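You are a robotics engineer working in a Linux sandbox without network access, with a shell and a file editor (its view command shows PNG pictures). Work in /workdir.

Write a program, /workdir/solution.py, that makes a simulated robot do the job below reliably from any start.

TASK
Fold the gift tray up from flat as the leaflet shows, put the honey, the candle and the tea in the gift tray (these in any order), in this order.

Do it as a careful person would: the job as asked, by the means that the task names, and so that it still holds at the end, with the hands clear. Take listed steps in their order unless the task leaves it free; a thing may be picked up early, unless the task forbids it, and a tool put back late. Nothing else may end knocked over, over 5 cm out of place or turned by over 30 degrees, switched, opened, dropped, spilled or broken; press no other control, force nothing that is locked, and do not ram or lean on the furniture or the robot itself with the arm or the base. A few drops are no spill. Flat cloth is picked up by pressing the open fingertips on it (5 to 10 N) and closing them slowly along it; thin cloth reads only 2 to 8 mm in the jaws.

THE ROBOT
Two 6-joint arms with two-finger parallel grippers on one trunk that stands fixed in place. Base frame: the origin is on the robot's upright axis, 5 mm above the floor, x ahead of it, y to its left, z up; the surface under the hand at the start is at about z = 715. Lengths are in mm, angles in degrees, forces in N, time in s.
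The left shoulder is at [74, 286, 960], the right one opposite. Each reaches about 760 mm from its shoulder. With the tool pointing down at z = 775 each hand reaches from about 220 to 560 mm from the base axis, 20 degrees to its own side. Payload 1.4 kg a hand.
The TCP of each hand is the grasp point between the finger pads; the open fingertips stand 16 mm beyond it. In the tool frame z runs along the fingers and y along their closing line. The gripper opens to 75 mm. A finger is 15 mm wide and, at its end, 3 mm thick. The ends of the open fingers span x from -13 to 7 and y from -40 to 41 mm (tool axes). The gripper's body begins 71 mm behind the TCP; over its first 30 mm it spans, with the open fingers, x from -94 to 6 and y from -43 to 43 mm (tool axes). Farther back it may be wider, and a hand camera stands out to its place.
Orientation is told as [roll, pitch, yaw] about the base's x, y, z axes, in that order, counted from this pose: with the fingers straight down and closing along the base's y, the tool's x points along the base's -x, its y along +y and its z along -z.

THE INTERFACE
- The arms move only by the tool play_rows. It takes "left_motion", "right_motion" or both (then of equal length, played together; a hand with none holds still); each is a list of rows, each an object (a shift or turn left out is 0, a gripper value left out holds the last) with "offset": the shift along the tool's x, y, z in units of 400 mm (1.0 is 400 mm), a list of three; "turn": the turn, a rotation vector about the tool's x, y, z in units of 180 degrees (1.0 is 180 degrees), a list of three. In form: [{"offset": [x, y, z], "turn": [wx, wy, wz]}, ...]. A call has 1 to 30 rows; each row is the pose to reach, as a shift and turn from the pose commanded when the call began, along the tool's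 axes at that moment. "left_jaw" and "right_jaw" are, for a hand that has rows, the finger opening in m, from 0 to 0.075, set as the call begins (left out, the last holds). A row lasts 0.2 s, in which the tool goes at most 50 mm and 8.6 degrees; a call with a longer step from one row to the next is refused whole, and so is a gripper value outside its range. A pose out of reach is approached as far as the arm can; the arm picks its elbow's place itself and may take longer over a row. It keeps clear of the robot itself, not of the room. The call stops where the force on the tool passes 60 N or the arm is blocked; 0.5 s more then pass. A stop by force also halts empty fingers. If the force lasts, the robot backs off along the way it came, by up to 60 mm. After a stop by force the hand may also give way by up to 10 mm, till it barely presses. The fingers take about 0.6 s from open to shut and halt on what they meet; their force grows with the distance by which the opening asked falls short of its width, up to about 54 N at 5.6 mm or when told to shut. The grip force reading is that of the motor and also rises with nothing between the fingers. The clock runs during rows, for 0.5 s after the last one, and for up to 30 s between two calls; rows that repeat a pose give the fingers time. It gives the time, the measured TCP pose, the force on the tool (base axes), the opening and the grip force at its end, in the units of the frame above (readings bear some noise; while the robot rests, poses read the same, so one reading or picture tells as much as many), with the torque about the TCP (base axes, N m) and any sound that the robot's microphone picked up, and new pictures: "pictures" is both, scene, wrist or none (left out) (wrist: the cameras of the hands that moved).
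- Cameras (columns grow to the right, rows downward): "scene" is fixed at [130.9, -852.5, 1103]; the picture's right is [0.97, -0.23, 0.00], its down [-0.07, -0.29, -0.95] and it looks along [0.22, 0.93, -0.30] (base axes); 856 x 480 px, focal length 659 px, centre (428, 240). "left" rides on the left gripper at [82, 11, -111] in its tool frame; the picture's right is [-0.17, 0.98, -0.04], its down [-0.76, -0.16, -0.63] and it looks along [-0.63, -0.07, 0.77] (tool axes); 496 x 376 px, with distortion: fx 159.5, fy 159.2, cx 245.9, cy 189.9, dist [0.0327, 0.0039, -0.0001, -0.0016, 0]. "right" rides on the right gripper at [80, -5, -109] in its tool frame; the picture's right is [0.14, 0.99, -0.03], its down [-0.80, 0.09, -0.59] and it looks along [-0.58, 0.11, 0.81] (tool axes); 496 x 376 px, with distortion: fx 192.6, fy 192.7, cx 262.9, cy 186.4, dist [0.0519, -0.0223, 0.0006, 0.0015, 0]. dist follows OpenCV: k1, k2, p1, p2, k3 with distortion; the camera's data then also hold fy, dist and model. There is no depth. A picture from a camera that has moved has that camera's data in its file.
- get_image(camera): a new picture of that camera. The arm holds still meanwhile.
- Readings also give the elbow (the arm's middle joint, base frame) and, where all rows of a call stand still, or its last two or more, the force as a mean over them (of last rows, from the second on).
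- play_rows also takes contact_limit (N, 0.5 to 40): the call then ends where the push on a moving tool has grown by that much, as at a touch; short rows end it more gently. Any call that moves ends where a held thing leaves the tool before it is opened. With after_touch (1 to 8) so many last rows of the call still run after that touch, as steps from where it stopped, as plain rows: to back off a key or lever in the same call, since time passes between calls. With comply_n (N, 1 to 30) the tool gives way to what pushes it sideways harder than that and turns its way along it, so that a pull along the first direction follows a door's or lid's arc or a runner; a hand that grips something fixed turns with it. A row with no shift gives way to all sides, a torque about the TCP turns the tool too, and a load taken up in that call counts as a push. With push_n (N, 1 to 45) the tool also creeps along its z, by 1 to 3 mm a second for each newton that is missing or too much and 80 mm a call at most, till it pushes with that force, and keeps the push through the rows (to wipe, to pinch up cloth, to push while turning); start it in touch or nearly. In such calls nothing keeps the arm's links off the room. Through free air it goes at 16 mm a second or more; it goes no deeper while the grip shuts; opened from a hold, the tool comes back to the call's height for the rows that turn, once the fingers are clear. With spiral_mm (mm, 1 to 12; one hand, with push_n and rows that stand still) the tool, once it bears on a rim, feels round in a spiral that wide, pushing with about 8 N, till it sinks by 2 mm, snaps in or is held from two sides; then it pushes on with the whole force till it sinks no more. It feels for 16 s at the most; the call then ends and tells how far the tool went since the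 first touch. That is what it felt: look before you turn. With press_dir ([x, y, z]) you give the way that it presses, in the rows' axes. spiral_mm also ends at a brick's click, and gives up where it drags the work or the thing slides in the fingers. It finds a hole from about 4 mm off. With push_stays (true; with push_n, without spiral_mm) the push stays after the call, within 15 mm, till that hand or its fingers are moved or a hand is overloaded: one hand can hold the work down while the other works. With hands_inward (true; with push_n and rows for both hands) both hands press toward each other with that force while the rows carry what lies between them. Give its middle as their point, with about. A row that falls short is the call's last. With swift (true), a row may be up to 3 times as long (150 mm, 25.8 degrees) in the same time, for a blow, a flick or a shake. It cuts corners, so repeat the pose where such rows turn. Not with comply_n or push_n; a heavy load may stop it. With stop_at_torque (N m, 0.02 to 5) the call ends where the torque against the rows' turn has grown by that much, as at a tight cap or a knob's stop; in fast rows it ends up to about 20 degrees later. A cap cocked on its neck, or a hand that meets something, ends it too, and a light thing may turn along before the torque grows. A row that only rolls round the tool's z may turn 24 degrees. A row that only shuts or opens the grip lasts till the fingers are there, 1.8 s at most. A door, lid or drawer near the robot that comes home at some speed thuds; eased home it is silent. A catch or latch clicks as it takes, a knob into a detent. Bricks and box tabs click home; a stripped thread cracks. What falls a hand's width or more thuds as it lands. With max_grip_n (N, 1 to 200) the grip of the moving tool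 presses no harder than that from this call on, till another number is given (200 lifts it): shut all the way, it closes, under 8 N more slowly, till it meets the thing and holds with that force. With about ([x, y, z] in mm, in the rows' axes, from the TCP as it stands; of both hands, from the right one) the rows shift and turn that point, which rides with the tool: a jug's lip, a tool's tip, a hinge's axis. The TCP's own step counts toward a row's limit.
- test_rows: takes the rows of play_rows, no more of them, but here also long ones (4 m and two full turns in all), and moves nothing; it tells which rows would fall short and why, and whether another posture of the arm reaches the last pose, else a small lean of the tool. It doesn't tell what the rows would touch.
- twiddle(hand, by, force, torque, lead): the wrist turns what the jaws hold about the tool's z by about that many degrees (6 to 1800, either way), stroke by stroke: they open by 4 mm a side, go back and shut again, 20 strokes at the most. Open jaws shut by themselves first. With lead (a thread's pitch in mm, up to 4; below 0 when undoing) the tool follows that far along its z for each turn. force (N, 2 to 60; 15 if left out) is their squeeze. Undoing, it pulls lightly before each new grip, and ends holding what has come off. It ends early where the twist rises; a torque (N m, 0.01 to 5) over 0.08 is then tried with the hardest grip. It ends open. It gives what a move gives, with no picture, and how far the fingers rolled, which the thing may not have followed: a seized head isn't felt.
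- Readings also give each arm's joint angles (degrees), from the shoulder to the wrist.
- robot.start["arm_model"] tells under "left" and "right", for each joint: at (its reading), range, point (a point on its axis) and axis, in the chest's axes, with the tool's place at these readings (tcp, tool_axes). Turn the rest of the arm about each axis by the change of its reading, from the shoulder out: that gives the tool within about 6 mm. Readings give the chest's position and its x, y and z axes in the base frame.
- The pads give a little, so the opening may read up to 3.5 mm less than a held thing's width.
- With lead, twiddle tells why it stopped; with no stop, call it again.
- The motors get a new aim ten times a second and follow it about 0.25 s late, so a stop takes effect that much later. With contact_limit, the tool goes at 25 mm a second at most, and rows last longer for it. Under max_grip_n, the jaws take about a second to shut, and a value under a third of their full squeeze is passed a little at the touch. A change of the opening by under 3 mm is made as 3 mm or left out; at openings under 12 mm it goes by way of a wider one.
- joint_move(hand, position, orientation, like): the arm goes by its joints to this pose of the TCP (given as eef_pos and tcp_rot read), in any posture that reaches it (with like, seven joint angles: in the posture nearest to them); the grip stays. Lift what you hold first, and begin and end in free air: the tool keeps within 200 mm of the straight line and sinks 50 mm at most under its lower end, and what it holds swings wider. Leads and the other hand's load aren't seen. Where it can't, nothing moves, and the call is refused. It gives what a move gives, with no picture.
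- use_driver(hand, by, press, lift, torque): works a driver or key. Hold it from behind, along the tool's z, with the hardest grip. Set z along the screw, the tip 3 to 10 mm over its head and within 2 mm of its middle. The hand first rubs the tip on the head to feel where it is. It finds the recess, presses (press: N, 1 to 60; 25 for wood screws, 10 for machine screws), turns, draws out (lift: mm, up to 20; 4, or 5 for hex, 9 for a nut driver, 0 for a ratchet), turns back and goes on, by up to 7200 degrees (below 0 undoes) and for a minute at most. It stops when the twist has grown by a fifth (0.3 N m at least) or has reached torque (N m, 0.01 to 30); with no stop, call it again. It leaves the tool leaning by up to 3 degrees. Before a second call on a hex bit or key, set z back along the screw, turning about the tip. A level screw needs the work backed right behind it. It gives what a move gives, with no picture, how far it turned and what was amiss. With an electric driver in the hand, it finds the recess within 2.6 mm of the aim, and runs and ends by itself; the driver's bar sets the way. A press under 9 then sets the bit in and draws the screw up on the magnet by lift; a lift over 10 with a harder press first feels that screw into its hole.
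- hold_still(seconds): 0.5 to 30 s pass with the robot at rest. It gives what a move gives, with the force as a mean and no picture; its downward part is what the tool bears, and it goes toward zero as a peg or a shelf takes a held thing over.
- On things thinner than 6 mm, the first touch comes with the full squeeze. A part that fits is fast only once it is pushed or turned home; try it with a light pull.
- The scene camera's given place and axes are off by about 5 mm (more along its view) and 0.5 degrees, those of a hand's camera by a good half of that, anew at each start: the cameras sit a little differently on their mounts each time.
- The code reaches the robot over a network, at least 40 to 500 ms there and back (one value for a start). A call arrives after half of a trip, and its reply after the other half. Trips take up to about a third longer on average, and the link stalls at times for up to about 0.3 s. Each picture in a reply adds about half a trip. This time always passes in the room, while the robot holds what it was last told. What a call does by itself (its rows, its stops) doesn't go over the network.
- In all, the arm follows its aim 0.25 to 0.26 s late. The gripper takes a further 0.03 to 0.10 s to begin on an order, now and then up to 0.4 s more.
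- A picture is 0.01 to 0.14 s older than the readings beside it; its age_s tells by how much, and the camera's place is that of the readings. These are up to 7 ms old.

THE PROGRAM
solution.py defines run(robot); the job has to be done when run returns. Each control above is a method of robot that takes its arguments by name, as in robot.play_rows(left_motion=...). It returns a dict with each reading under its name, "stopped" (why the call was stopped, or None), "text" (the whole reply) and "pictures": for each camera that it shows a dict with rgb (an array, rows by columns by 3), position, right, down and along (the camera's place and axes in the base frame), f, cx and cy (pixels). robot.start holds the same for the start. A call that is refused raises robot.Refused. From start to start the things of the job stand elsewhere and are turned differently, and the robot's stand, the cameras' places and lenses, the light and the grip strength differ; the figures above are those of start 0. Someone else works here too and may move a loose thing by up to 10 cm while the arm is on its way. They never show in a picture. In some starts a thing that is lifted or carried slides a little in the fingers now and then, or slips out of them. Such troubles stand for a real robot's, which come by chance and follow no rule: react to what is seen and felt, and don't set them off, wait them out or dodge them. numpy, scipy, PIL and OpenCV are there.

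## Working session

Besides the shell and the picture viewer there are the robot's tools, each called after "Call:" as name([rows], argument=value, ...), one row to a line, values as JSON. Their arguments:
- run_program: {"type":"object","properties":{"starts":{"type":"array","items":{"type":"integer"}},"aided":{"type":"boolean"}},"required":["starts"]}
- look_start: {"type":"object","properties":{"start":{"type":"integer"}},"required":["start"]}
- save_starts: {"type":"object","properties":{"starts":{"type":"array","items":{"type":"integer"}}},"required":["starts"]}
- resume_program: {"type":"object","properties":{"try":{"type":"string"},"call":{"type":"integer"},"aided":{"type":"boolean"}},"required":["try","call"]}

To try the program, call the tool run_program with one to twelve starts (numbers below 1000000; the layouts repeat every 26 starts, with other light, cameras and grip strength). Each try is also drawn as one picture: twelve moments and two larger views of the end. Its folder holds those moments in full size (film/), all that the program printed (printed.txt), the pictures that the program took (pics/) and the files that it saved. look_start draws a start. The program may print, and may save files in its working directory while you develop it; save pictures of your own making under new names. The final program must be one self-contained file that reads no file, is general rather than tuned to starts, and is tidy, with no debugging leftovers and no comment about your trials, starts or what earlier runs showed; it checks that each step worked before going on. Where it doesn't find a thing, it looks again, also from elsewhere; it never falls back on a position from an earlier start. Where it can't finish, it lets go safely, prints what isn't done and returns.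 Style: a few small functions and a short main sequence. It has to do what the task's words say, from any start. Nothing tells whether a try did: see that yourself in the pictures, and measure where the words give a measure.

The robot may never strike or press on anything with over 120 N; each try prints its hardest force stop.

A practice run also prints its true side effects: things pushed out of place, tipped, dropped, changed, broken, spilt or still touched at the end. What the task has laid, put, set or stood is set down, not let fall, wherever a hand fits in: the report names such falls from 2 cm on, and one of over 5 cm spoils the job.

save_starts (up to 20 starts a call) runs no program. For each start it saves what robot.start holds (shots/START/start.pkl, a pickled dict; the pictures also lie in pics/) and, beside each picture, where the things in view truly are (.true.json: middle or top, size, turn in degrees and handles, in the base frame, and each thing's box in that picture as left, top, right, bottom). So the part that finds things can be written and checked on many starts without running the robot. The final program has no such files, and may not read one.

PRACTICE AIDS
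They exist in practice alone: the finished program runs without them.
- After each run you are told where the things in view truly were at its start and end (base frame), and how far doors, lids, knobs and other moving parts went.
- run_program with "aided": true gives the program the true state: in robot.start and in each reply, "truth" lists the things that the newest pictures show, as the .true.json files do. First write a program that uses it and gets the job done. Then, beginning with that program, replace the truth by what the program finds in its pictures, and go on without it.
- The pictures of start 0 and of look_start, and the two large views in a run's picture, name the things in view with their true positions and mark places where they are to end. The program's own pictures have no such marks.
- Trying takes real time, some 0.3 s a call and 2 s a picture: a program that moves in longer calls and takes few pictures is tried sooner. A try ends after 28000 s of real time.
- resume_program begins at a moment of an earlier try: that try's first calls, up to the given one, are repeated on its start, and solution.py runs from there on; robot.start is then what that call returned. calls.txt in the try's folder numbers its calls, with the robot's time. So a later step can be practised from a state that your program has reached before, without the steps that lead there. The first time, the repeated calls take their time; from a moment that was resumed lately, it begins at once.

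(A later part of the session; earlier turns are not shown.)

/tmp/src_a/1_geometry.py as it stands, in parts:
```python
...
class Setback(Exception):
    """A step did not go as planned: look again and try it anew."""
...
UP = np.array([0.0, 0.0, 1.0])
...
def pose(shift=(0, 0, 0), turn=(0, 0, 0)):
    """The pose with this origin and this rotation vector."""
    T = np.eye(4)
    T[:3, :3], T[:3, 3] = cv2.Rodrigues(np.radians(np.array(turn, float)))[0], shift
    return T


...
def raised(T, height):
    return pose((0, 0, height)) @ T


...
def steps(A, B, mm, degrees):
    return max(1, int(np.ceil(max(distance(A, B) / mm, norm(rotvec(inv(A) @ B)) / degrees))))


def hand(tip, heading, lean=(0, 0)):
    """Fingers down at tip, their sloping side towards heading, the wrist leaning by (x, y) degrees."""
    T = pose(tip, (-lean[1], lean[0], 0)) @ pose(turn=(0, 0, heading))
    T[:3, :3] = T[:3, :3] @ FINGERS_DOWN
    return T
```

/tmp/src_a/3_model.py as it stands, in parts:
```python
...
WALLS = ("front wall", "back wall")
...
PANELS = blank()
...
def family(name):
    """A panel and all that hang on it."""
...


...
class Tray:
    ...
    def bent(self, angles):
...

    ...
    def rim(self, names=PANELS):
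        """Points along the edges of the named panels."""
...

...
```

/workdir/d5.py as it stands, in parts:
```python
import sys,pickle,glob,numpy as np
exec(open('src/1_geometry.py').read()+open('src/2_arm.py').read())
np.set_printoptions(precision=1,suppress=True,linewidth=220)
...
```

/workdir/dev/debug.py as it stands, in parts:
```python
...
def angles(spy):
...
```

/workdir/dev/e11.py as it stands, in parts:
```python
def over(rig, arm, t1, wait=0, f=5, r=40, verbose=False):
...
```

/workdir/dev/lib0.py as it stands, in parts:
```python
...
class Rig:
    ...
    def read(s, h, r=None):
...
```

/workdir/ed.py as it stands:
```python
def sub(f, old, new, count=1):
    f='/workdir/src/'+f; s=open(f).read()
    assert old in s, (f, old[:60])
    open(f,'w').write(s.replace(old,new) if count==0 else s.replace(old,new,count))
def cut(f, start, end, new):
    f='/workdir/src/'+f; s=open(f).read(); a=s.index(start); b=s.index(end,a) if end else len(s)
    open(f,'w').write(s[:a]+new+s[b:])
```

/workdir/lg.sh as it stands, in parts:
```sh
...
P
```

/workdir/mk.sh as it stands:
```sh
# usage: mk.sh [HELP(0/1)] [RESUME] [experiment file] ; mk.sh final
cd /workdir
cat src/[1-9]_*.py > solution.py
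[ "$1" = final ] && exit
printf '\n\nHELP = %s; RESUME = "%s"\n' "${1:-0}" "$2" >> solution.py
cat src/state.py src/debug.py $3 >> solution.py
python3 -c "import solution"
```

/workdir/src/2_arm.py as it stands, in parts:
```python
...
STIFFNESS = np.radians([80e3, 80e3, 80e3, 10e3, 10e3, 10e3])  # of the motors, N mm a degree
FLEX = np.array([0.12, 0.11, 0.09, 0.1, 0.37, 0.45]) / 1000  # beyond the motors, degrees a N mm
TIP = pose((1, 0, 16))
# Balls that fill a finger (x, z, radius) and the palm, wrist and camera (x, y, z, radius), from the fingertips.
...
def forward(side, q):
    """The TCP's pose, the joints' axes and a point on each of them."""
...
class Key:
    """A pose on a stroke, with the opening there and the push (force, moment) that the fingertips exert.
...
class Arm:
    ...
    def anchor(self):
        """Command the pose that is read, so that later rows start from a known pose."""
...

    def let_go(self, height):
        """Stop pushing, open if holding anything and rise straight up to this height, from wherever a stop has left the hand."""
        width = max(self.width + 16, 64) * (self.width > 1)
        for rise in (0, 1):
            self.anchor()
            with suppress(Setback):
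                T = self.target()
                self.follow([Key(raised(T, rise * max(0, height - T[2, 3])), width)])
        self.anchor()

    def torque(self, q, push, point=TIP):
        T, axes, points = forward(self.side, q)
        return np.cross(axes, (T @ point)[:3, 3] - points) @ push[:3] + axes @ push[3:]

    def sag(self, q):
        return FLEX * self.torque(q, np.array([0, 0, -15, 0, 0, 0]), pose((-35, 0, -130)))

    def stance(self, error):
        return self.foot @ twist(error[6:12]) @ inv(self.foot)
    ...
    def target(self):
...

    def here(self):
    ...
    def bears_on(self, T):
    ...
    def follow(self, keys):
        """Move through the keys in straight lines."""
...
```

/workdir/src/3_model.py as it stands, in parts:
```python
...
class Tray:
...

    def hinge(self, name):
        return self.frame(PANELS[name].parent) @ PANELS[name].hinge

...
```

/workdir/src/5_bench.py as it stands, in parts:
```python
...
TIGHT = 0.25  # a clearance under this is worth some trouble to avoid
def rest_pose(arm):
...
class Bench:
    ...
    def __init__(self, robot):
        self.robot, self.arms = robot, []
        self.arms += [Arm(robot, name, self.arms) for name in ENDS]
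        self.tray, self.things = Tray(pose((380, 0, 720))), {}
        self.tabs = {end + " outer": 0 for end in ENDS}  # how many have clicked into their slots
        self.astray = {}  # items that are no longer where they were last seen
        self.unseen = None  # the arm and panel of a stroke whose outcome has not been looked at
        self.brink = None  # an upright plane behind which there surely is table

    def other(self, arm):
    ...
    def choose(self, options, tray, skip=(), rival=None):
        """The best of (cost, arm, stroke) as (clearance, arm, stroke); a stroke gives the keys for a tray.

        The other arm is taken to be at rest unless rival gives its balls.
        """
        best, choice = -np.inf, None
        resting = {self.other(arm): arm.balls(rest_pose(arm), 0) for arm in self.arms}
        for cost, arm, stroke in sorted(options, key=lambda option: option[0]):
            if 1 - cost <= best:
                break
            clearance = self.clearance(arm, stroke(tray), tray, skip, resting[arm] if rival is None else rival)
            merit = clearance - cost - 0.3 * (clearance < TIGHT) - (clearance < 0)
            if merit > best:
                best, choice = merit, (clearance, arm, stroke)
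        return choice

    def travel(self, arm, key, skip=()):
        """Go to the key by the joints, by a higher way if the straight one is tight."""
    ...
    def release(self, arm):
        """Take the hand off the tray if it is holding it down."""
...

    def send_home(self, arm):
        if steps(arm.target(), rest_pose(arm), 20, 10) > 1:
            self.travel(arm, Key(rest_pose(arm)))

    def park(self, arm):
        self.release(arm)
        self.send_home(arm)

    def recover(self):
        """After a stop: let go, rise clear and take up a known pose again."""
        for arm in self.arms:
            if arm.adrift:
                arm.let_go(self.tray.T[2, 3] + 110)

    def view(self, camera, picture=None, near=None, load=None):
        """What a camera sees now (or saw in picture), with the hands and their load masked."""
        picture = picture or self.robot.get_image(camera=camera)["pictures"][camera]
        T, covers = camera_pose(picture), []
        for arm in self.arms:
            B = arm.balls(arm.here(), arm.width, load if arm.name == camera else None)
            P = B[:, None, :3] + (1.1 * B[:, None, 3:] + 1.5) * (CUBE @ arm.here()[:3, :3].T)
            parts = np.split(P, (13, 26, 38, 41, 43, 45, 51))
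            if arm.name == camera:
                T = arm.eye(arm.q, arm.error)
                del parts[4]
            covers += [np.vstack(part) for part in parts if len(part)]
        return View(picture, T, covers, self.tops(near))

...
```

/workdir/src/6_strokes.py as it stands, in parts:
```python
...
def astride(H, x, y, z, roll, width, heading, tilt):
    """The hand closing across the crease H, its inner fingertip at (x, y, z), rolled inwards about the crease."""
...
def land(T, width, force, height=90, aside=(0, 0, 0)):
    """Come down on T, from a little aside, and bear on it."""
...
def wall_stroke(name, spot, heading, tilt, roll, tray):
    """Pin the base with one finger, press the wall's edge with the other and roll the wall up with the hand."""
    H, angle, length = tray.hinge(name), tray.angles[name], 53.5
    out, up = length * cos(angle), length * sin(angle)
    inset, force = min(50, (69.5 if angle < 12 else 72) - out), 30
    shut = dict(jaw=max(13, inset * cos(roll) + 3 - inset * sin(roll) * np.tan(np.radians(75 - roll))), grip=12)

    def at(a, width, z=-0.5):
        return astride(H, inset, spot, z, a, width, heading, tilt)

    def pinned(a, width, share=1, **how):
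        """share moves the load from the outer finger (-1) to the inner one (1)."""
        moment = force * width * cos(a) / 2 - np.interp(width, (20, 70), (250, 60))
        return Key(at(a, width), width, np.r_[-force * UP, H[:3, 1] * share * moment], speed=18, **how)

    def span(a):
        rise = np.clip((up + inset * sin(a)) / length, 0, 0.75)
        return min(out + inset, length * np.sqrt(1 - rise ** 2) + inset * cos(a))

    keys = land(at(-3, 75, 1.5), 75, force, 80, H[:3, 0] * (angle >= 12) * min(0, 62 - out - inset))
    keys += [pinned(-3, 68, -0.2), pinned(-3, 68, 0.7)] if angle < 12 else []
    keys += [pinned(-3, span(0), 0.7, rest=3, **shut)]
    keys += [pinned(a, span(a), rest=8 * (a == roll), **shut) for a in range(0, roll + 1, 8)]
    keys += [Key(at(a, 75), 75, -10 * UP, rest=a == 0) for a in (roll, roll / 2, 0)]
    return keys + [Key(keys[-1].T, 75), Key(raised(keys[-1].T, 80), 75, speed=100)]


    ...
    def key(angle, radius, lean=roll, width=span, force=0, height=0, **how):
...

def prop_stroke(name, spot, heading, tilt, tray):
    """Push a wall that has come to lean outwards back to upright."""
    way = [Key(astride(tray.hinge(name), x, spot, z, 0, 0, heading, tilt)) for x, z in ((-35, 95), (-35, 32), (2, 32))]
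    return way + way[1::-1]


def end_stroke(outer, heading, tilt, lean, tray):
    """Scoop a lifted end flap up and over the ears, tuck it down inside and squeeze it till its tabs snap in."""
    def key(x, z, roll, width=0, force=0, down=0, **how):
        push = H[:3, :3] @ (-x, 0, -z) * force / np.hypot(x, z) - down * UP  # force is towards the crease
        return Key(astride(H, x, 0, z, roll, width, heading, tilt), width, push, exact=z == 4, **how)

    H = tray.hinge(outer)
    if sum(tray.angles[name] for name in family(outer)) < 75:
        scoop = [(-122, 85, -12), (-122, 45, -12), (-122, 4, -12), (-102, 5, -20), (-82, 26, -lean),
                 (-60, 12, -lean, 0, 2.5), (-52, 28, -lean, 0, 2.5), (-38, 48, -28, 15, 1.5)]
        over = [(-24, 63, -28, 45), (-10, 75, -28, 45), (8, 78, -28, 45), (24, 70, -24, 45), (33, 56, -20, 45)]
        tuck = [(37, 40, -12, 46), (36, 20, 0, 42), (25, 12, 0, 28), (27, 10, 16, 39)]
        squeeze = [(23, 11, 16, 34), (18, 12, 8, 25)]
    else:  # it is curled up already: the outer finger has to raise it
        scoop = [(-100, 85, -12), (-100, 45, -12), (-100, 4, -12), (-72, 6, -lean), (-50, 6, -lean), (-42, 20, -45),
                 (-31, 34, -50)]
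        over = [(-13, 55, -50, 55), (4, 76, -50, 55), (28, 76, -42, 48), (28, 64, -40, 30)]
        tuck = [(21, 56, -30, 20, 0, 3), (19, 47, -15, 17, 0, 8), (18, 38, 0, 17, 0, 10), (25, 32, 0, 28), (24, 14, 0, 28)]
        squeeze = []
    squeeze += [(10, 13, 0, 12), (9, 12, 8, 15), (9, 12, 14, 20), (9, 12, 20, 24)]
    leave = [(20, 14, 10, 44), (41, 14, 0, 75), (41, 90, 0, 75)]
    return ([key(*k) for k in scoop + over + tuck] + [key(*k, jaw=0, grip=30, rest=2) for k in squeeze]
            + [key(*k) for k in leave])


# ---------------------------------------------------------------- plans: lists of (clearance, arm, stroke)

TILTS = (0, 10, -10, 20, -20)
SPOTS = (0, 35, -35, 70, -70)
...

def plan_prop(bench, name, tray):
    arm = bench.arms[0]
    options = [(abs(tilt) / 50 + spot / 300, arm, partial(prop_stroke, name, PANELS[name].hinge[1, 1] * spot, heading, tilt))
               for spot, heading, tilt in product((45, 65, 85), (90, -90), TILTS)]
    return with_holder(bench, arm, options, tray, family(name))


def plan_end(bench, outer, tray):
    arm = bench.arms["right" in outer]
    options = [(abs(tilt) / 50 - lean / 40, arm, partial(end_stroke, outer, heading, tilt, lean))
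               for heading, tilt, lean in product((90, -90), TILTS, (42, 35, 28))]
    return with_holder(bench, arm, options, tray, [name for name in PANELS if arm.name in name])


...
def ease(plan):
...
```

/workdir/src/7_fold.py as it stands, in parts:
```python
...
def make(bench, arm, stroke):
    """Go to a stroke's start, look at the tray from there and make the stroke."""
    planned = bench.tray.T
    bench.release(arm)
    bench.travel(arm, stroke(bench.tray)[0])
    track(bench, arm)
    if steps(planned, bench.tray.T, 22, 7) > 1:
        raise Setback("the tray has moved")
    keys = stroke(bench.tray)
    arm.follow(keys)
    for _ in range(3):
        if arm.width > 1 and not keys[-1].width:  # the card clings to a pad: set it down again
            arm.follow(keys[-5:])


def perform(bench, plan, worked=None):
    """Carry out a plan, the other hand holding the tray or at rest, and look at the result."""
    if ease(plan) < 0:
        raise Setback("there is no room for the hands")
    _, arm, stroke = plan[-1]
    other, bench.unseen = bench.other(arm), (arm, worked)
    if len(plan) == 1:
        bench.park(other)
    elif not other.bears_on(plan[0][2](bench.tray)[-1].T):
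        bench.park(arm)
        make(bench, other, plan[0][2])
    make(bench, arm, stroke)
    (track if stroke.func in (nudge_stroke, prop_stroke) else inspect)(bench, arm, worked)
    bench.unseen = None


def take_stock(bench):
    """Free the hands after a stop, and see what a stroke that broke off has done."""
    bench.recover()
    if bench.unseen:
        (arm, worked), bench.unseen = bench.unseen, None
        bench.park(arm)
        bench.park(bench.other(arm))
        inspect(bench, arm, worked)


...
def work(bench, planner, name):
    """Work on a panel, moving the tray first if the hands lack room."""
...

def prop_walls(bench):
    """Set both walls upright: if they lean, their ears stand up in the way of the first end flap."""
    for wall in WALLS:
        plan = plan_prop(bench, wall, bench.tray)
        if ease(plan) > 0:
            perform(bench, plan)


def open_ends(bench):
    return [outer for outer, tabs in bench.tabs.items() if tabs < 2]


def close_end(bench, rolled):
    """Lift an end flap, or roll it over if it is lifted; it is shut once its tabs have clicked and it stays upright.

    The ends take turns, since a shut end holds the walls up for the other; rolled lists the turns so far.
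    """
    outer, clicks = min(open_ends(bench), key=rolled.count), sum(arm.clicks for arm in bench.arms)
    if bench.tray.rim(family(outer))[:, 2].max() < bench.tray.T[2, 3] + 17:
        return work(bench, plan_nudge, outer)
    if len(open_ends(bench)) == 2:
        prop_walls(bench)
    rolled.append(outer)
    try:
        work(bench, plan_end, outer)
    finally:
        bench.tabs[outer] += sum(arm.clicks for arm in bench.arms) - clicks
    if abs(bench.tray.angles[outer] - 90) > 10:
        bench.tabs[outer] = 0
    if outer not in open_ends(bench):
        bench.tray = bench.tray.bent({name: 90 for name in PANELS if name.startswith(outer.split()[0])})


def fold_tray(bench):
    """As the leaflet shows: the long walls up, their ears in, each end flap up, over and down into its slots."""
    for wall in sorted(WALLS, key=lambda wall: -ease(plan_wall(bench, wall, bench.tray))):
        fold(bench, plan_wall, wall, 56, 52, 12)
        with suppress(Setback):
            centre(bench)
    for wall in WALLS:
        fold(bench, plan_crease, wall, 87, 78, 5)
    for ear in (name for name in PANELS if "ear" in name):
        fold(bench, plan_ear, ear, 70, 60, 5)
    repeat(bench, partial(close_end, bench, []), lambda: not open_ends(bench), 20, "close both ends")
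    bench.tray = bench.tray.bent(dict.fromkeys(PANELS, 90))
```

```bash
cd /workdir && grep -E "^#(5[0-9][0-9]|6[0-9][0-9]) track" runs/075_start10/log.txt | sed -E 's/ [LR][FB]E=[0-9]+[+-][0-9]+//g; s/tilt0//' | cut -c1-150; sh lg.sh 075.10 412 417 | cut -c1-130;  sh lg.sh 075.10 666 684 | cut -c1-170
```

```text
#501 track (376,23,-1) d[6.8 1.9 0.5] 2.1  FW=92-1 BW=87+3 LT=36-23 LI=0+27 RT=32+0 RI=1-1
#511 track (376,23,-1) d[4.9 3.5 1.1] 1.8  FW=92+0 BW=87+1 LT=36-23 LI=0+27 RT=32+2 RI=1-1
#541 track (377,23,-1) d[4.2 2.1 0.9] 2.7  FW=89-1 BW=87+1 LT=36-22 LI=0+28 RO=89+11 RT=91-2 RI=87+19
#547 track (377,23,-1) d[5.5 2.2 1.7] 2.8  FW=89-1 BW=87+1 LT=36-23 LI=0+28 RO=89+10 RT=91-2 RI=87+25
#557 track (377,23,-1) d[8.1 0.2 1.3] 2.7  FW=89-2 BW=88+2 LT=36-23 LI=0+27 RO=89+10 RT=91-2 RI=87+25
#563 track (377,23,-1) d[8.8 1.  1.3] 2.6  FW=90-1 BW=88+2 LT=36-23 LI=0+27 RO=89+10 RT=91-2 RI=87+25
#568 track (377,23,-1) d[5.5 2.8 1.5] 2.3  FW=90+1 BW=88+0 LT=36-23 LI=0+27 RO=89+9 RT=91-2 RI=87+12
#578 track (377,23,-1) d[6.6 2.6 1.3] 2.6  FW=90+3 BW=88+0 LT=36-23 LI=0+28 RO=89+9 RT=91-2 RI=87+12
#584 track (377,23,-1) d[8.6 4.3 1.8] 2.9  FW=90+2 BW=90+0 LT=36-23 LI=0+28 RO=89+9 RT=91-2 RI=87+12
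#589 track (377,23,-1) d[7.1 1.2 1.8] 2.4  FW=90+2 BW=90+1 LT=36-23 LI=0+28 RO=89+0 RT=91-2 RI=87+12
#599 track (377,23,-1) d[9.3 3.1 1.2] 3.7  FW=90-2 BW=90+4 LT=36-23 LI=0+27 RO=89+0 RT=91-2 RI=87+12
#630 track (381,26,-2) d[8.1 2.3 0.5] 2.3  FW=90-3 BW=89+5 LO=89+0 LT=89-89 LI=89+22 RO=89+0 RT=91-2 RI=87+12
#636 track (381,26,-2) d[ 8.4  2.5 -0.2] 2.2  FW=90-3 BW=89+5 LO=89+0 LT=89+1 LI=89+0 RO=89-1 RT=91-2 RI=87+12
#646 track (381,26,-2) d[5.7 4.6 0.1] 1.8  FW=90-1 BW=89+2 LO=89+0 LT=89+1 LI=89+0 RO=89+1 RT=91-2 RI=87+11
#684 track (383,24,-2) d[4.2 6.5 1.1] 2.9  FW=90-3 BW=89+3 LO=89+0 LT=89+0 LI=89+0 RO=89+0 RT=92-2 RI=86+21
#687 track (383,24,-2) d[8.7 2.9 0.5] 3.1  FW=90-4 BW=89+5 LO=89+0 LT=89+0 LI=89+0 RO=89+0 RT=92-2 RI=86+21
#697 track (383,24,-2) d[5.5 5.5 0.7] 2.7  FW=90-1 BW=89+3 LO=89+0 LT=89+0 LI=89+0 RO=89+0 RT=92-2 RI=86+14
 .412 r [20 -55 12] err [0 0 -2] F [0 1 0] w 0.0 g 36.8 (375,22,-1)
 .413 r [20 -56 13] err [0 -1 -2] F [2 2 -2] w 0.0 g 36.4 (375,22,-1)
 .414 r [19 -54 16] err [-1 1 1] F [3 1 -2] w 0.0 g 36.3 (375,22,-1)
 .415 r [18 -56 7] err [-2 -1 1] F [0 -1 1] w 0.0 g 36.3 (375,22,-1)
#416 TEXT stopped in row 6 (right hand): the arm was blocked (hand on something outside); the commanded pose is now the measured o
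 .416 r [17 -59 4] err [0 0 0] F [0 1 5] w 0.0 g 37.5 (375,22,-1)
Trying again to close both ends: stopped in row 6 (right hand): the arm was blocked (hand on something outside); the commanded pos
 .666 r [-2 -102 17] err [-2 -3 0] F [1 1 0] w 8.7 g 33.0 (381,26,-2) RO=90 RI=89
 .667 r [-1 -102 20] err [-1 -1 4] F [-3 -9 3] w 10.3 g 32.5 (382,25,-2) RFE=90 RBE=90 RT=94 RI=86
 .668 r [-1 -103 25] err [-1 1 7] F [-3 -8 3] w 12.9 g 33.4 (383,26,-2) z3 tilt2
 .669 r [0 -104 28] err [0 1 8] F [-5 -10 6] w 16.3 g 33.9 (383,26,-2) z4 tilt3
#670 TEXT stopped in row 2 (left hand): the force on the tool passed its limit at 60 N (the readings are from after the stop); the commanded pose is now the measured one
 .670 r [-2 -107 23] err [0 0 0] F [-1 -1 -1] w 44.5 g 0.0 (383,24,-2) RFE=89 RBE=89 RO=89 RT=92
Trying again to close both ends: stopped in row 2 (left hand): the force on the tool passed its limit at 60 N (the readings are from after the stop); the commanded pose i
 .672 l [3 58 -1] err [0 -1 1] F [0 0 0] w 0.0 g 0.1 (383,24,-2)
#674 TEXT left hand out of reach, approached as far as the arm can: row 6 (row 6: the arm would meet the other arm; short by 4.0 mm and 0.0 degrees)
 .674 l [3 59 60] err [0 0 0] F [-1 1 -2] w 0.0 g 0.0 (383,24,-2)
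 .677 r [-3 -106 24] err [0 0 0] F [0 0 1] w 64.2 g 0.2 (383,24,-2)
 .679 r [-4 -109 109] err [-1 -2 -1] F [0 0 -2] w 64.2 g 0.1 (383,24,-2)
 .681 r [-105 -383 209] err [-2 0 -1] F [3 -1 0] w 0.0 g 35.0 (383,24,-2)
 .682 l [-107 307 209] err [-2 0 0] F [3 -1 0] w 0.0 g 0.0 (383,24,-2)
 .683 r [-6 -85 129] err [-6 -2 -1] F [-4 -2 0] w 0.0 g 35.3 (383,24,-2)
#684 track (383,24,-2) d[4.2 6.5 1.1] 2.9 tilt0 RBE=89-4 RI=86+21
#684 t1256 STEP right outer
#684 t1256 PLAN 0.4 l hold_stroke [] + 0.7 r end_stroke ['right outer', -90, 20, 42]
```

```bash
cd /workdir && cat src/5_look.py
```

```text
# ---------------------------------------------------------------- looking

# Where the left hand looks at the blank from, to learn its errors: x, y, height, heading and lean; the right one mirrors it.
STATIONS = [(0, 150, 190, 0, 0, 0), (-20, 230, 150, 50, 0, 10), (40, 110, 115, 0, -15, 25), (-30, 140, 115, -45, 0, -15),
            (-20, 110, 115, -90, 25, 0), (30, 50, 115, -90, -30, 10), (20, 60, 110, -10, 0, 0)]
ERROR_SPREAD = np.r_[[3] * 6, 3, 3, 3, 1, 1, 1, 2.5, 2.5, 6, 0.4, 0.4, 0.4]
ROUGH = (40, 40, 25, 5, 5, 15)
JAR, CARTON = Solid(np.eye(4), (0, 0, 33), 23), Solid(np.eye(4), (27.5, 20, 37.5))


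def sight_blank(bench, view, reach, swivel):
    """The flat blank as this view alone places it, or None."""
    evidence = bench.tray_evidence(view)
    tray = fit_tray(evidence, seek_tray(evidence, bench.tray, reach, swivel), ROUGH, {}, (8, 4, 2))
    tray = best_tray(evidence, [Tray(tray.T, facing=facing) for facing in (1, -1)], 2)
    tray = fit_tray(evidence, tray, ROUGH, {}, (1,))
    fits = tray_misfit(evidence, tray) < 0.06 and view.shows(tray.rim()).mean() > 0.2
    return tray if fits else None


def calibrate(bench, sights):
    """Solve for both arms' errors and the blank's pose from (arm, joints, view, blank as seen)."""
    def errors(x, arm):
        return x[:18] if arm is bench.arms[0] else x[18:36]

    def placed(x):
        return pose(x[36:39], (0, 0, x[39]))

    def miss(x):
        misses = [view.pixels(apply(inv(arm.eye(q, errors(x, arm))) @ placed(x), P)) - uv for arm, q, view, P, uv in marks]
        return np.r_[x[:36] * 2 / np.tile(ERROR_SPREAD, 2), np.vstack(misses).ravel()]

    marks, rim = [], Tray(np.eye(4)).rim()[::9]
    for arm, q, view, seen in sights:
        P = rim[view.shows(apply(view.T @ seen, rim)) > 0.5]
        marks.append((arm, q, view, P, view.pixels(apply(seen, P))))
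    guess = np.r_[bench.arms[0].error, bench.arms[1].error, bench.tray.T[:3, 3], bearing(bench.tray.T[:3, 0])]
    result = least_squares(miss, guess, max_nfev=12)
    for arm in bench.arms:
        arm.error = errors(result.x, arm)
    bench.tray = bench.tray.moved(placed(result.x))
    for _, _, view, seen in sights:
        view.T = bench.tray.T @ inv(seen)
    return np.sqrt(np.mean(result.fun ** 2))


def find_blank(bench):
    """Find the blank and the leaflet roughly, from the first pictures or else from higher up."""
    for camera, spot in [("left", None), ("scene", None), ("right", None), ("left", 100), ("right", -100)]:
        if spot:
            arm = bench.arms[camera == "right"]
            bench.park(bench.other(arm))
            bench.hover(arm, (340, spot, 720), 220)
        view = bench.view(camera)
        tray = sight_blank(bench, view, 210, 60)
        if tray:
            bench.tray = tray.moved(level(tray.T))
            view.T = bench.tray.T @ inv(tray.T) @ view.T
            view.sort_colours(bench.tops())
            bench.things["leaflet"] = find_leaflet([view, bench.view("scene")], bench.tray)
            return
    raise Setback("the flat tray is not in sight")


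def survey(bench):
    """Look at the blank from all stations: this gives the arms' errors and where everything stands."""
    bench.things.clear()
    find_blank(bench)
    sights, facings = [], []
    for arm in bench.arms:
        bench.park(bench.other(arm))
        for x, y, height, heading, *lean in STATIONS:
            bench.hover(arm, bench.tray.T[:3, 3] + (x, y * arm.side, 0), height, heading * arm.side, np.multiply(lean, (1, arm.side)))
            view = bench.view(arm.name)
            tray = sight_blank(bench, view, 30, 0)
            if tray:
                sights.append((arm, arm.q, view, inv(view.T) @ tray.T))
                facings.append(tray.facing)
                calibrate(bench, sights)
        if sum(sight[0] is arm for sight in sights) < 4 or calibrate(bench, sights) > 3:
            raise Setback("the views of the flat tray do not agree")
    bench.tray.facing = 1 if sum(facings) > 0 else -1
    views = [sight[2] for sight in sights] + [bench.view("scene")]
    bench.things["leaflet"] = find_leaflet(views, bench.tray)
    for name, model in (("tea", CARTON), ("candle", JAR), ("honey", JAR)):
        bench.things[name] = search(bench, model, views, True)
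    stout_first = sorted((bench.things["honey"], bench.things["candle"]), key=lambda item: item.half[2] / item.radius)
    bench.things["honey"], bench.things["candle"] = stout_first
    ahead = level(bench.things["leaflet"].T)[:3, 0]
    on_table = np.vstack([bench.tray.rim()] + [thing.corners() for thing in bench.things.values()])
    bench.brink = np.r_[ahead, -(on_table @ ahead).min()]


def search(bench, model, views, new):
    """Find an item in these views, looking from more places as long as it is missing."""
    for x, y, heading in ((330, 330, 20), (330, -330, -20), (480, -280, 0), (480, 280, 0), (400, 0, 0), (400, 0, -50)):
        item = find_item(views, model, list(bench.things.values()), bench.tray, new)
        if item:
            return item
        arm = bench.arms[y < 0]
        bench.park(bench.other(arm))
        bench.hover(arm, np.array([x, y, bench.tray.T[2, 3]]), 200, heading)
        views.append(bench.view(arm.name))
    raise Setback("an item is not in sight")


def track(bench, arm, worked=None, load=None):
    """Refit the tray to what the hand's camera sees now; worked names a panel that has been moved."""
    evidence = bench.tray_evidence(bench.view(arm.name, load=load))
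    for reach in (0, 30, 120):
        tray = seek_tray(evidence, bench.tray, reach, reach // 4)
        for _ in range(2 if worked else 0):
            tray = fit_tray(evidence, seek_creases(evidence, tray, worked), (15, 15, 1, 0.3, 0.3, 6), {}, (4,))
        creases = {name: 8 if worked and name in family(worked) else 3 for name, angle in tray.angles.items() if angle % 90}
        tray = fit_tray(evidence, tray, (15, 15, 1.5, 0.5, 0.5, 6), creases, (4, 2, 1))
        if tray_misfit(evidence, tray) < 0.08 + 0.08 * bool(bench.astray and not load):
            bench.tray = tray.moved(level(tray.T)).bent({n: max(0, tray.angles[n]) for n in PANELS if "ear" not in n})
            return
    raise Setback("the tray does not look as expected")


def inspect(bench, arm, worked=None):
    """Look at the tray from above, over the panel that has been worked on, and from higher up if need be."""
    tray = bench.tray
    spot = apply(inv(tray.T), tray.hinge(worked)[:3, 3]) * (0.5, 0.8, 0) if worked else (0, 30 * arm.side, 0)
    for height, turn in ((130, 0), (180, 30), (180, -30)):
        bench.hover(arm, apply(tray.T, spot), height, bearing(tray.T[:3, 0]) + turn)
        with suppress(Setback):
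            return track(bench, arm, worked)
        bench.park(bench.other(arm))
    raise Setback("the tray does not look as expected")
```

```bash
cd /workdir && for r in 075.8 075.9 075.11 075.10; do python3 e7.py $r 300 660 | grep -B3 -A3 click | grep -v "click\|--" | awk '{printf "%s %s %s; ", $2,$3,$6} NR%6==0{print ""}'; done
```

```text
in7,20 out-2,20 90/58/120; in7,19 out-4,20 90/68/111; in7,18 out-6,21 90/78/101; in7,17 out-8,22 90/92/88; in18,16 out-25,23 89/90/88; in39,16 out-35,16 89/90/88; 
in10,17 out1,17 90/59/120; in12,20 out3,21 90/65/114; in14,24 out2,27 90/72/107; in15,27 out0,32 90/82/97; in19,14 out-25,22 89/82/97; in38,12 out-37,12 89/82/97; 
in6,20 out-2,20 90/59/119; in7,19 out-3,20 90/67/112; in7,18 out-6,21 90/78/102; in7,18 out-8,22 90/82/98; in18,13 out-25,21 89/81/97; in39,12 out-36,12 89/81/97; 
in9,19 out1,19 90/60/119; in10,20 out0,22 90/67/112; in11,24 out-1,27 90/75/104; in12,27 out-3,31 90/82/98; in18,14 out-26,22 89/82/96; in38,12 out-37,12 89/82/96; 
in6,15 out-2,15 90/63/116; in8,18 out-2,19 90/69/111; in9,25 out-2,27 90/74/106; in9,29 out-5,34 90/82/97; in15,10 out-29,18 89/82/96; in36,10 out-39,11 89/82/96; 
in10,17 out2,17 90/60/119; in11,16 out1,17 90/66/113; in11,16 out-2,18 90/77/103; in11,17 out-3,22 90/80/100; in22,14 out-22,21 89/79/99; in41,12 out-34,12 89/79/99; 
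in7,21 out-4,22 90/59/120; in6,21 out-2,21 90/58/120; in7,20 out-4,22 90/68/111; in7,19 out-7,22 90/80/100; in7,19 out-10,24 90/93/87; in19,16 out-24,23 89/91/87; 
in7,19 out-3,21 90/59/120; in6,20 out-2,20 90/58/120; in7,18 out-4,20 90/68/112; in6,17 out-7,20 90/79/101; in6,16 out-10,21 90/90/89; in19,14 out-25,21 89/89/89; 
```

```bash
cd /workdir && sh lg.sh 075.10 719 736 | cut -c1-150; head -22 src/1_geometry.py
```

```text
 .719 r [0 -104 26] err [0 1 7] F [-4 -11 6] w 16.3 g 33.9 (385,25,-1) z5 tilt3
#720 TEXT stopped in row 2 (left hand): the force on the tool passed its limit at 63 N (the readings are from after the stop); the commanded pose is n
 .720 r [1 -103 26] err [0 0 0] F [-1 0 0] w 44.5 g 0.0 (385,25,-1) RFE=89 RBE=89 RO=89 RT=92
Trying again to close both ends: stopped in row 2 (left hand): the force on the tool passed its limit at 63 N (the readings are from after the stop); 
 .722 l [2 60 -1] err [0 0 1] F [2 -1 2] w 0.0 g 0.1 (385,25,-1)
 .724 l [2 62 109] err [0 2 -1] F [-1 1 -2] w 0.0 g 0.1 (385,25,-1)
 .727 r [1 -103 27] err [0 0 1] F [0 0 0] w 64.2 g 0.1 (385,25,-1)
#729 TEXT right hand out of reach, approached as far as the arm can: row 1 (row 1: the arm would meet the other arm; short by 12.0 mm and 1.0 degrees)
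 .729 r [-2 -105 28] err [0 0 0] F [-1 -1 -2] w 64.2 g 0.1 (385,25,-1)
 .731 r [-112 -381 208] err [-2 -1 -1] F [3 0 0] w 8.4 g 53.3 (264,-252,-1) z170 tilt17 FW=89 RO=90 RT=63 RI=115
 .732 l [-105 310 209] err [-3 0 0] F [2 -1 1] w 0.0 g 0.1 (264,-252,-2) z170 tilt16 RI=116
 .733 r [-6 -87 127] err [-6 -4 -3] F [-4 -3 -2] w 8.4 g 52.7 (378,38,-1) z88 tilt17
#734 track (378,38,-1) d[10.9 -8.5 -88.3] 1.7 tilt17 RBE=89-4 RT=63+26 RI=116-15
 .735 r [-21 -97 178] err [-1 0 -2] F [4 2 0] w 8.4 g 52.6 (314,20,29) z144 tilt7
#736 track (315,20,29) d[69. -27.6 -144.3] -28.3 tilt7 RBE=89-4 RT=63+27 RI=116-16
"""Fold the gift tray up from flat, then stand the honey, the candle and the tea in it.

Lengths are in mm, angles in degrees and forces in N. A pose is a 4 x 4 matrix in the base frame.
"""
from contextlib import suppress
from functools import partial
from itertools import islice, product

import cv2
import numpy as np
from numpy.linalg import inv, norm
from scipy.optimize import least_squares
from scipy.spatial.distance import cdist
from scipy.spatial.transform import Rotation


class Setback(Exception):
    """A step did not go as planned: look again and try it anew."""


class GivenUp(Exception):
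    """A step has failed too often."""
```

```bash
cd /workdir && cat > /tmp/p.py <<'E'
exec(open('ed.py').read())
sub('1_geometry.py','import islice, product','import cycle, islice, product')
# arm
cut('2_arm.py','    def let_go','    def sag','''    def let_go(self, height):
        """Stop pushing, open unless shut and rise straight up to this height, from wherever a stop has left the hand."""
        width = max(self.width + 16, 64) * (self.width > 1)
        for rise in (0, 1):
            self.anchor()
            with suppress(Setback):
                T = self.target()
                self.follow([Key(raised(T, rise * max(0, height - T[2, 3])), width)])
        self.anchor()

    def torque(self, q, push, point=TIP):
        """The joints' torques for a push, cut down where the arm would give so far that it counts as blocked."""
        T, axes, points = forward(self.side, q)
        levers = np.cross(axes, (T @ point)[:3, 3] - points)
        torque = levers @ push[:3] + axes @ push[3:]
        return torque * MOST_GIVE / max(MOST_GIVE, norm(np.radians(torque / STIFFNESS) @ levers))

''')
sub('2_arm.py','TIP = pose((1, 0, 16))','MOST_GIVE = 170\nTIP = pose((1, 0, 16))')
# bench
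sub('5_bench.py',"        self.brink = None","        self.failed = []  # (arm, stroke) that have not worked\n        self.brink = None")
cut('5_bench.py','        for cost, arm, stroke in sorted(options','            if merit > best','''        for cost, arm, stroke in sorted(options, key=lambda option: option[0]):
            if 1 - cost <= best:
                break
            clearance = self.clearance(arm, stroke(tray), tray, skip, resting[arm] if rival is None else rival)
            failures = sum(a is arm and s.func is stroke.func and str(s.args) == str(stroke.args) for a, s in self.failed)
            merit = clearance - cost - 0.3 * (clearance < TIGHT) - (clearance < 0) - 0.3 * min(failures, 3)
''')
cut('5_bench.py','    def send_home','    def view','''    def send_home(self, arm):
        if steps(arm.target(), rest_pose(arm), 20, 10) > 1:
            self.travel(arm, Key(rest_pose(arm), arm.width * (arm.width > 1)))

    def park(self, arm):
        self.release(arm)
        self.send_home(arm)

    def recover(self):
        """After a stop: let go, rise clear and take up a known pose again, the working hand before the holding one."""
        for arm in sorted(self.arms, key=lambda arm: arm not in (self.unseen or ())) * 2:
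            if arm.adrift or self.unseen and not arm.push.any() and arm.here()[2, 3] < self.tray.T[2, 3] + 70:
                arm.let_go(self.tray.T[2, 3] + 110)

''')
# strokes
sub('6_strokes.py','''np.tan(np.radians(75 - roll))), grip=12)''','''np.tan(np.radians(75 - roll))),
                grip=20 if angle < 12 else 12)''')
sub('6_strokes.py','- out), 30\n','- out), 32\n')
cut('6_strokes.py','def prop_stroke','def end_stroke','''def prop_stroke(name, spot, heading, tilt, tray):
    """Pin the base with one finger and with the other draw a wall that has come to lean outwards back to upright."""
    def at(width, force=0, height=0, **how):
        return Key(astride(tray.hinge(name), 18, spot, 1.5 + height, 9, width, heading, tilt), width, -force * UP, **how)

    keys = land(at(62).T, 62, 10, 80) + [at(width, 10, -2) for width in (52, 42, 34)]
    return keys + [at(25, 10, -2, jaw=22, grip=4, rest=3), at(36, 10, -2), at(36), at(50, height=10), at(50, height=80)]


''')
cut('6_strokes.py','    squeeze += [(10, 13, 0, 12)','# ---------------------------------------------------------------- plans','''    wring = [(10, 13, 0, 12), (9, 12, 8, 15, 0, 5), (9, 12, 14, 20, 0, 9), (9, 12, 18, 23, 0, 10)]
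    keys = [key(*k) for k in scoop + over + tuck]
    for clamped in (squeeze + wring, wring[:3]):  # rolling the shut jaws draws the inner wall down
        keys += [key(*k, jaw=0, grip=28, rest=2) for k in clamped] + [key(15, 13, 6, 28)]
    return keys + [key(41, 14, 0, 75), key(41, 90, 0, 75)]


''')
cut('6_strokes.py','def plan_prop','def plan_end','''def plan_prop(bench, name, tray):
    options = [(abs(tilt) / 50 + abs(spot) / 300, arm, partial(prop_stroke, name, spot, heading, tilt))
               for arm, spot, heading, tilt in product(bench.arms, SPOTS[:3], (90, -90), TILTS)]
    return [bench.choose(options, tray, [name])]


''')
# fold
cut('7_fold.py','def perform','def take_stock','''def perform(bench, plan, worked=None):
    """Carry out a plan, the other hand holding the tray or at rest, and look at the result."""
    if ease(plan) < 0:
        raise Setback("there is no room for the hands")
    _, arm, stroke = plan[-1]
    other, bench.unseen, before = bench.other(arm), (arm, worked), bench.tray.curl(worked)
    if len(plan) == 1:
        bench.park(other)
    elif not other.bears_on(plan[0][2](bench.tray)[-1].T):
        bench.park(arm)
        make(bench, other, plan[0][2])
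    make(bench, arm, stroke)
    (track if stroke.func in (nudge_stroke, prop_stroke) else inspect)(bench, arm, worked)
    bench.unseen = None
    if worked and bench.tray.curl(worked) < before + 4:
        bench.failed.append((arm, stroke))


''')
sub('7_fold.py','''    arm.follow(keys)
    for _ in range(3):''','''    bench.failed.append((arm, stroke))
    arm.follow(keys)
    bench.failed.pop()
    for _ in range(3):''')
sub('3_model.py','''    def hinge(self, name):''','''    def curl(self, name):
        """How far a panel is bent; an end flap counts with all its three creases."""
        return sum(self.angles[n] for n in PANELS if n == name or n in family(name) and "ear" not in n)

    def hinge(self, name):''')
sub('6_strokes.py','sum(tray.angles[name] for name in family(outer)) < 75','tray.curl(outer) < 75')
cut('7_fold.py','def prop_walls','def fold_tray','''def open_ends(bench):
    """An end is shut once its two tabs have clicked and it stays upright."""
    for outer, tabs in bench.tabs.items():
        if bench.tray.angles[outer] < 72:
            bench.tabs[outer] = 0
        elif tabs >= 2:
            bench.tray = bench.tray.bent({name: 90 for name in PANELS if name.startswith(outer.split()[0])})
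    return [outer for outer, tabs in bench.tabs.items() if tabs < 2]


def close_end(bench, turns):
    """Lift an end flap and roll it over. The ends take turns, since a shut end holds the walls up for the other."""
    def lifted():
        return bench.tray.rim(family(outer))[:, 2].max() > bench.tray.T[2, 3] + 17

    outer = next(outer for outer in turns if outer in open_ends(bench))
    for wall in WALLS if len(open_ends(bench)) == 2 else ():  # the ears of a leaning wall stand in the flap's way
        plan = plan_prop(bench, wall, bench.tray)
        if ease(plan) > 0:
            perform(bench, plan)
    if not lifted():
        work(bench, plan_nudge, outer)
    if lifted():
        clicks = sum(arm.clicks for arm in bench.arms)
        try:
            work(bench, plan_end, outer)
        finally:
            bench.tabs[outer] += sum(arm.clicks for arm in bench.arms) - clicks


''')
sub('7_fold.py','partial(close_end, bench, []), lambda: not open_ends(bench), 20,','partial(close_end, bench, cycle(list(bench.tabs))), lambda: not open_ends(bench), 14,')
E
python3 /tmp/p.py; sh mk.sh 0; cat c9.py
```

```text
exec(open('env2.py').read())
out=pickle.load(open('starts.pkl','rb'))
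Bench.recover=lambda s:None
def item(t,n):
    h=np.array(t['size'])/2; T=pose(t['centre'],(0,0,t['yaw']))
    return Solid(T,h) if n=='tea' else Solid(T,(0,0,h[2]),h[0])
def P(T): return '(%d,%d,%d)'%(T[0,3],T[1,3],bearing(T[:3,0]))
def perform(b,plan,name=None):
    if name is None:
        s=plan[0][2]; goal=s.args[1 if s.func is grip_stroke else 0][-1]; print(s.func.__name__[0]+'>'+P(goal),'%.1f'%ease(plan) if ease(plan)<.9 else '',end=' '); b.tray=b.tray.moved(goal); return
    e=ease(plan); s=plan[-1][2]; f=s.func; a=b.tray.angles
    if e<0.4: print(''.join(w[0] for w in name.split())+f.__name__[0]+':%.1f'%e,end=' ')
    if f is wall_stroke: a[name]={0:24,24:40,40:72}[a[name]]
    if f is ear_stroke: a[name]=83; a[PANELS[name].parent]-=2
    if f is crease_stroke: a[name]=89; a.update(dict.fromkeys(family(name)[1:],-25))
    if f is nudge_stroke: a[family(name)[1]]=30
    if f is end_stroke: a.update(dict.fromkeys(family(name),90)); b.arms[0].clicks+=2
_choose=Bench.choose; WHY={}
def choose(b,options,tray,skip=(),rival=None):
    r=_choose(b,options,tray,skip,rival); WHY[id(r[2])]=(r,tray,skip,rival); return r
Bench.choose=choose
def why(b,plan):
    c,arm,s=min(plan,key=lambda p:p[0]); _,tray,skip,rival=WHY[id(s)]; o=b.other(arm); rival=o.balls(rest_pose(o),0) if rival is None else rival; r=[]; keys=s(tray)
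    for k in keys:
        b.why=[9,-5]; r.append((b.clearance(arm,[k],tray,skip,rival),int(np.argmin(b.why))))
    i=min(range(len(r)),key=lambda i:r[i][0]); k=keys[i]; B=arm.balls(k.T,k.width); what=(['-','joint','trunk','table','rival']+list(b.things)+['panel'])[r[i][1]]
    if what=='rival': G=cdist(B[:,:3],rival[:,:3])-B[:,3:]-rival[:,3]; u,v=np.unravel_index(G.argmin(),G.shape); ball='%d-%d'%(u,v%51)
    elif what=='joint': q=arm.posture(k.T); ball=np.argmin(np.minimum(q-arm.limits[:,0],arm.limits[:,1]-q))
    else: S=[b.things[what]] if what in b.things else [TRUNK] if what=='trunk' else tray.solids(skip); ball=np.argmin([min([99]+[s.gap(x[None]) for s in S]) for x in B])
    return '%s %.1f k%d %s %s'%(s.func.__name__[:4],c,i,what,ball)
_room=plan_room
def plan_room(b,planner,now):
    print('[%s %s]'%(short(planner.args[1]),why(b,planner(b.tray))),end=' '); pickle.dump((freeze(b),planner.args[1]),open('/tmp/c9_%d_%s.pkl'%(i,short(planner.args[1])),'wb')); return _room(b,planner,now)
for i in eval(sys.argv[1]):
    t0=time.time(); b=Bench(Fake(shot(i))); b.robot.Refused=Setback; T=truth(i); b.tray=Tray(traypose(T)); b.things={n:item(T[n],n) for n in GRIPS}; b.things['leaflet']=out[i][2]
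    ahead = level(b.things["leaflet"].T)[:3, 0]; on_table = np.vstack([b.tray.rim()] + [thing.corners() for thing in b.things.values()]); b.brink = np.r_[ahead, -(on_table @ ahead).min()]
    print(i,P(b.tray.T),end=' '); fold_tray(b)
    print('%ds'%(time.time()-t0),flush=True)
```

```bash
cd /workdir && cat > /tmp/p.py <<'E'
exec(open('ed.py').read())
sub('7_fold.py','''            work(bench, plan_end, outer)
''','''            work(bench, plan_end, outer)
            bench.tabs[outer] += 0.7  # staying upright after three strokes counts as much as the two clicks
''')
E
python3 /tmp/p.py; sh mk.sh 0; sed -i "s/^    if name is None:/    if plan[0][2].func is prop_stroke: return print('p%.1f'%ease(plan),end=' ') if ease(plan)<0.6 else None\n    if name is None:/" c9.py; cat c9.sh; time sh c9.sh 'list(range(0,26,2))'
```

```text
cd /workdir; (timeout 570 python3 c9.py "($1)[::2]" > /tmp/c9a.txt 2>&1 & timeout 570 python3 c9.py "($1)[1::2]" > /tmp/c9b.txt 2>&1; wait); cat /tmp/c9a.txt /tmp/c9b.txt | sort -n | sed 's/  / /g' | cut -c1-360
0 (276,-35,5) g>(381,-15,0) [LBE ear_ 0.2 k1 leaflet 19] g>(381,-15,11) rbee:0.3 [RO end_ -0.4 k5 candle 32] g>(381,25,0) 25s
2 (343,-14,-1) g>(388,-14,-1) 7s
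4 (386,106,-13) g>(386,66,-1) 5s
6 (446,70,0) g>(416,50,0) [RO end_ -0.5 k3 tea 35] g>(416,50,11) 12s
8 (349,48,15) g>(364,68,3) lbee:0.3 10s
10 (332,169,28) g>(377,129,-1) fwc:0.3 [RBE ear_ -0.8 k3 candle 22] g>(377,49,-1) 15s
12 (411,-2,23) g>(381,58,0) rfee:0.3 [RO end_ -0.7 k3 tea 35] g>(381,58,11) 18s
14 (387,-151,-4) rfee:0.3 rbee:0.4 9s
16 (337,-103,5) g>(382,-23,0) rbee:0.4 10s
18 (455,-126,-32) g>(455,-126,-14) [LFE ear_ -0.9 k1 honey 3] g>(440,-86,-20) lbee:0.3 rbee:0.3 20s
20 (374,-103,-9) g>(389,-23,2) 8s
22 (429,-24,45) g>(384,-4,-2) rbee:0.4 8s
24 (474,-68,5) fww:0.3 g>(429,-48,0) 11s
real	1m31.165s
user	2m40.844s
sys	0m3.986s
```

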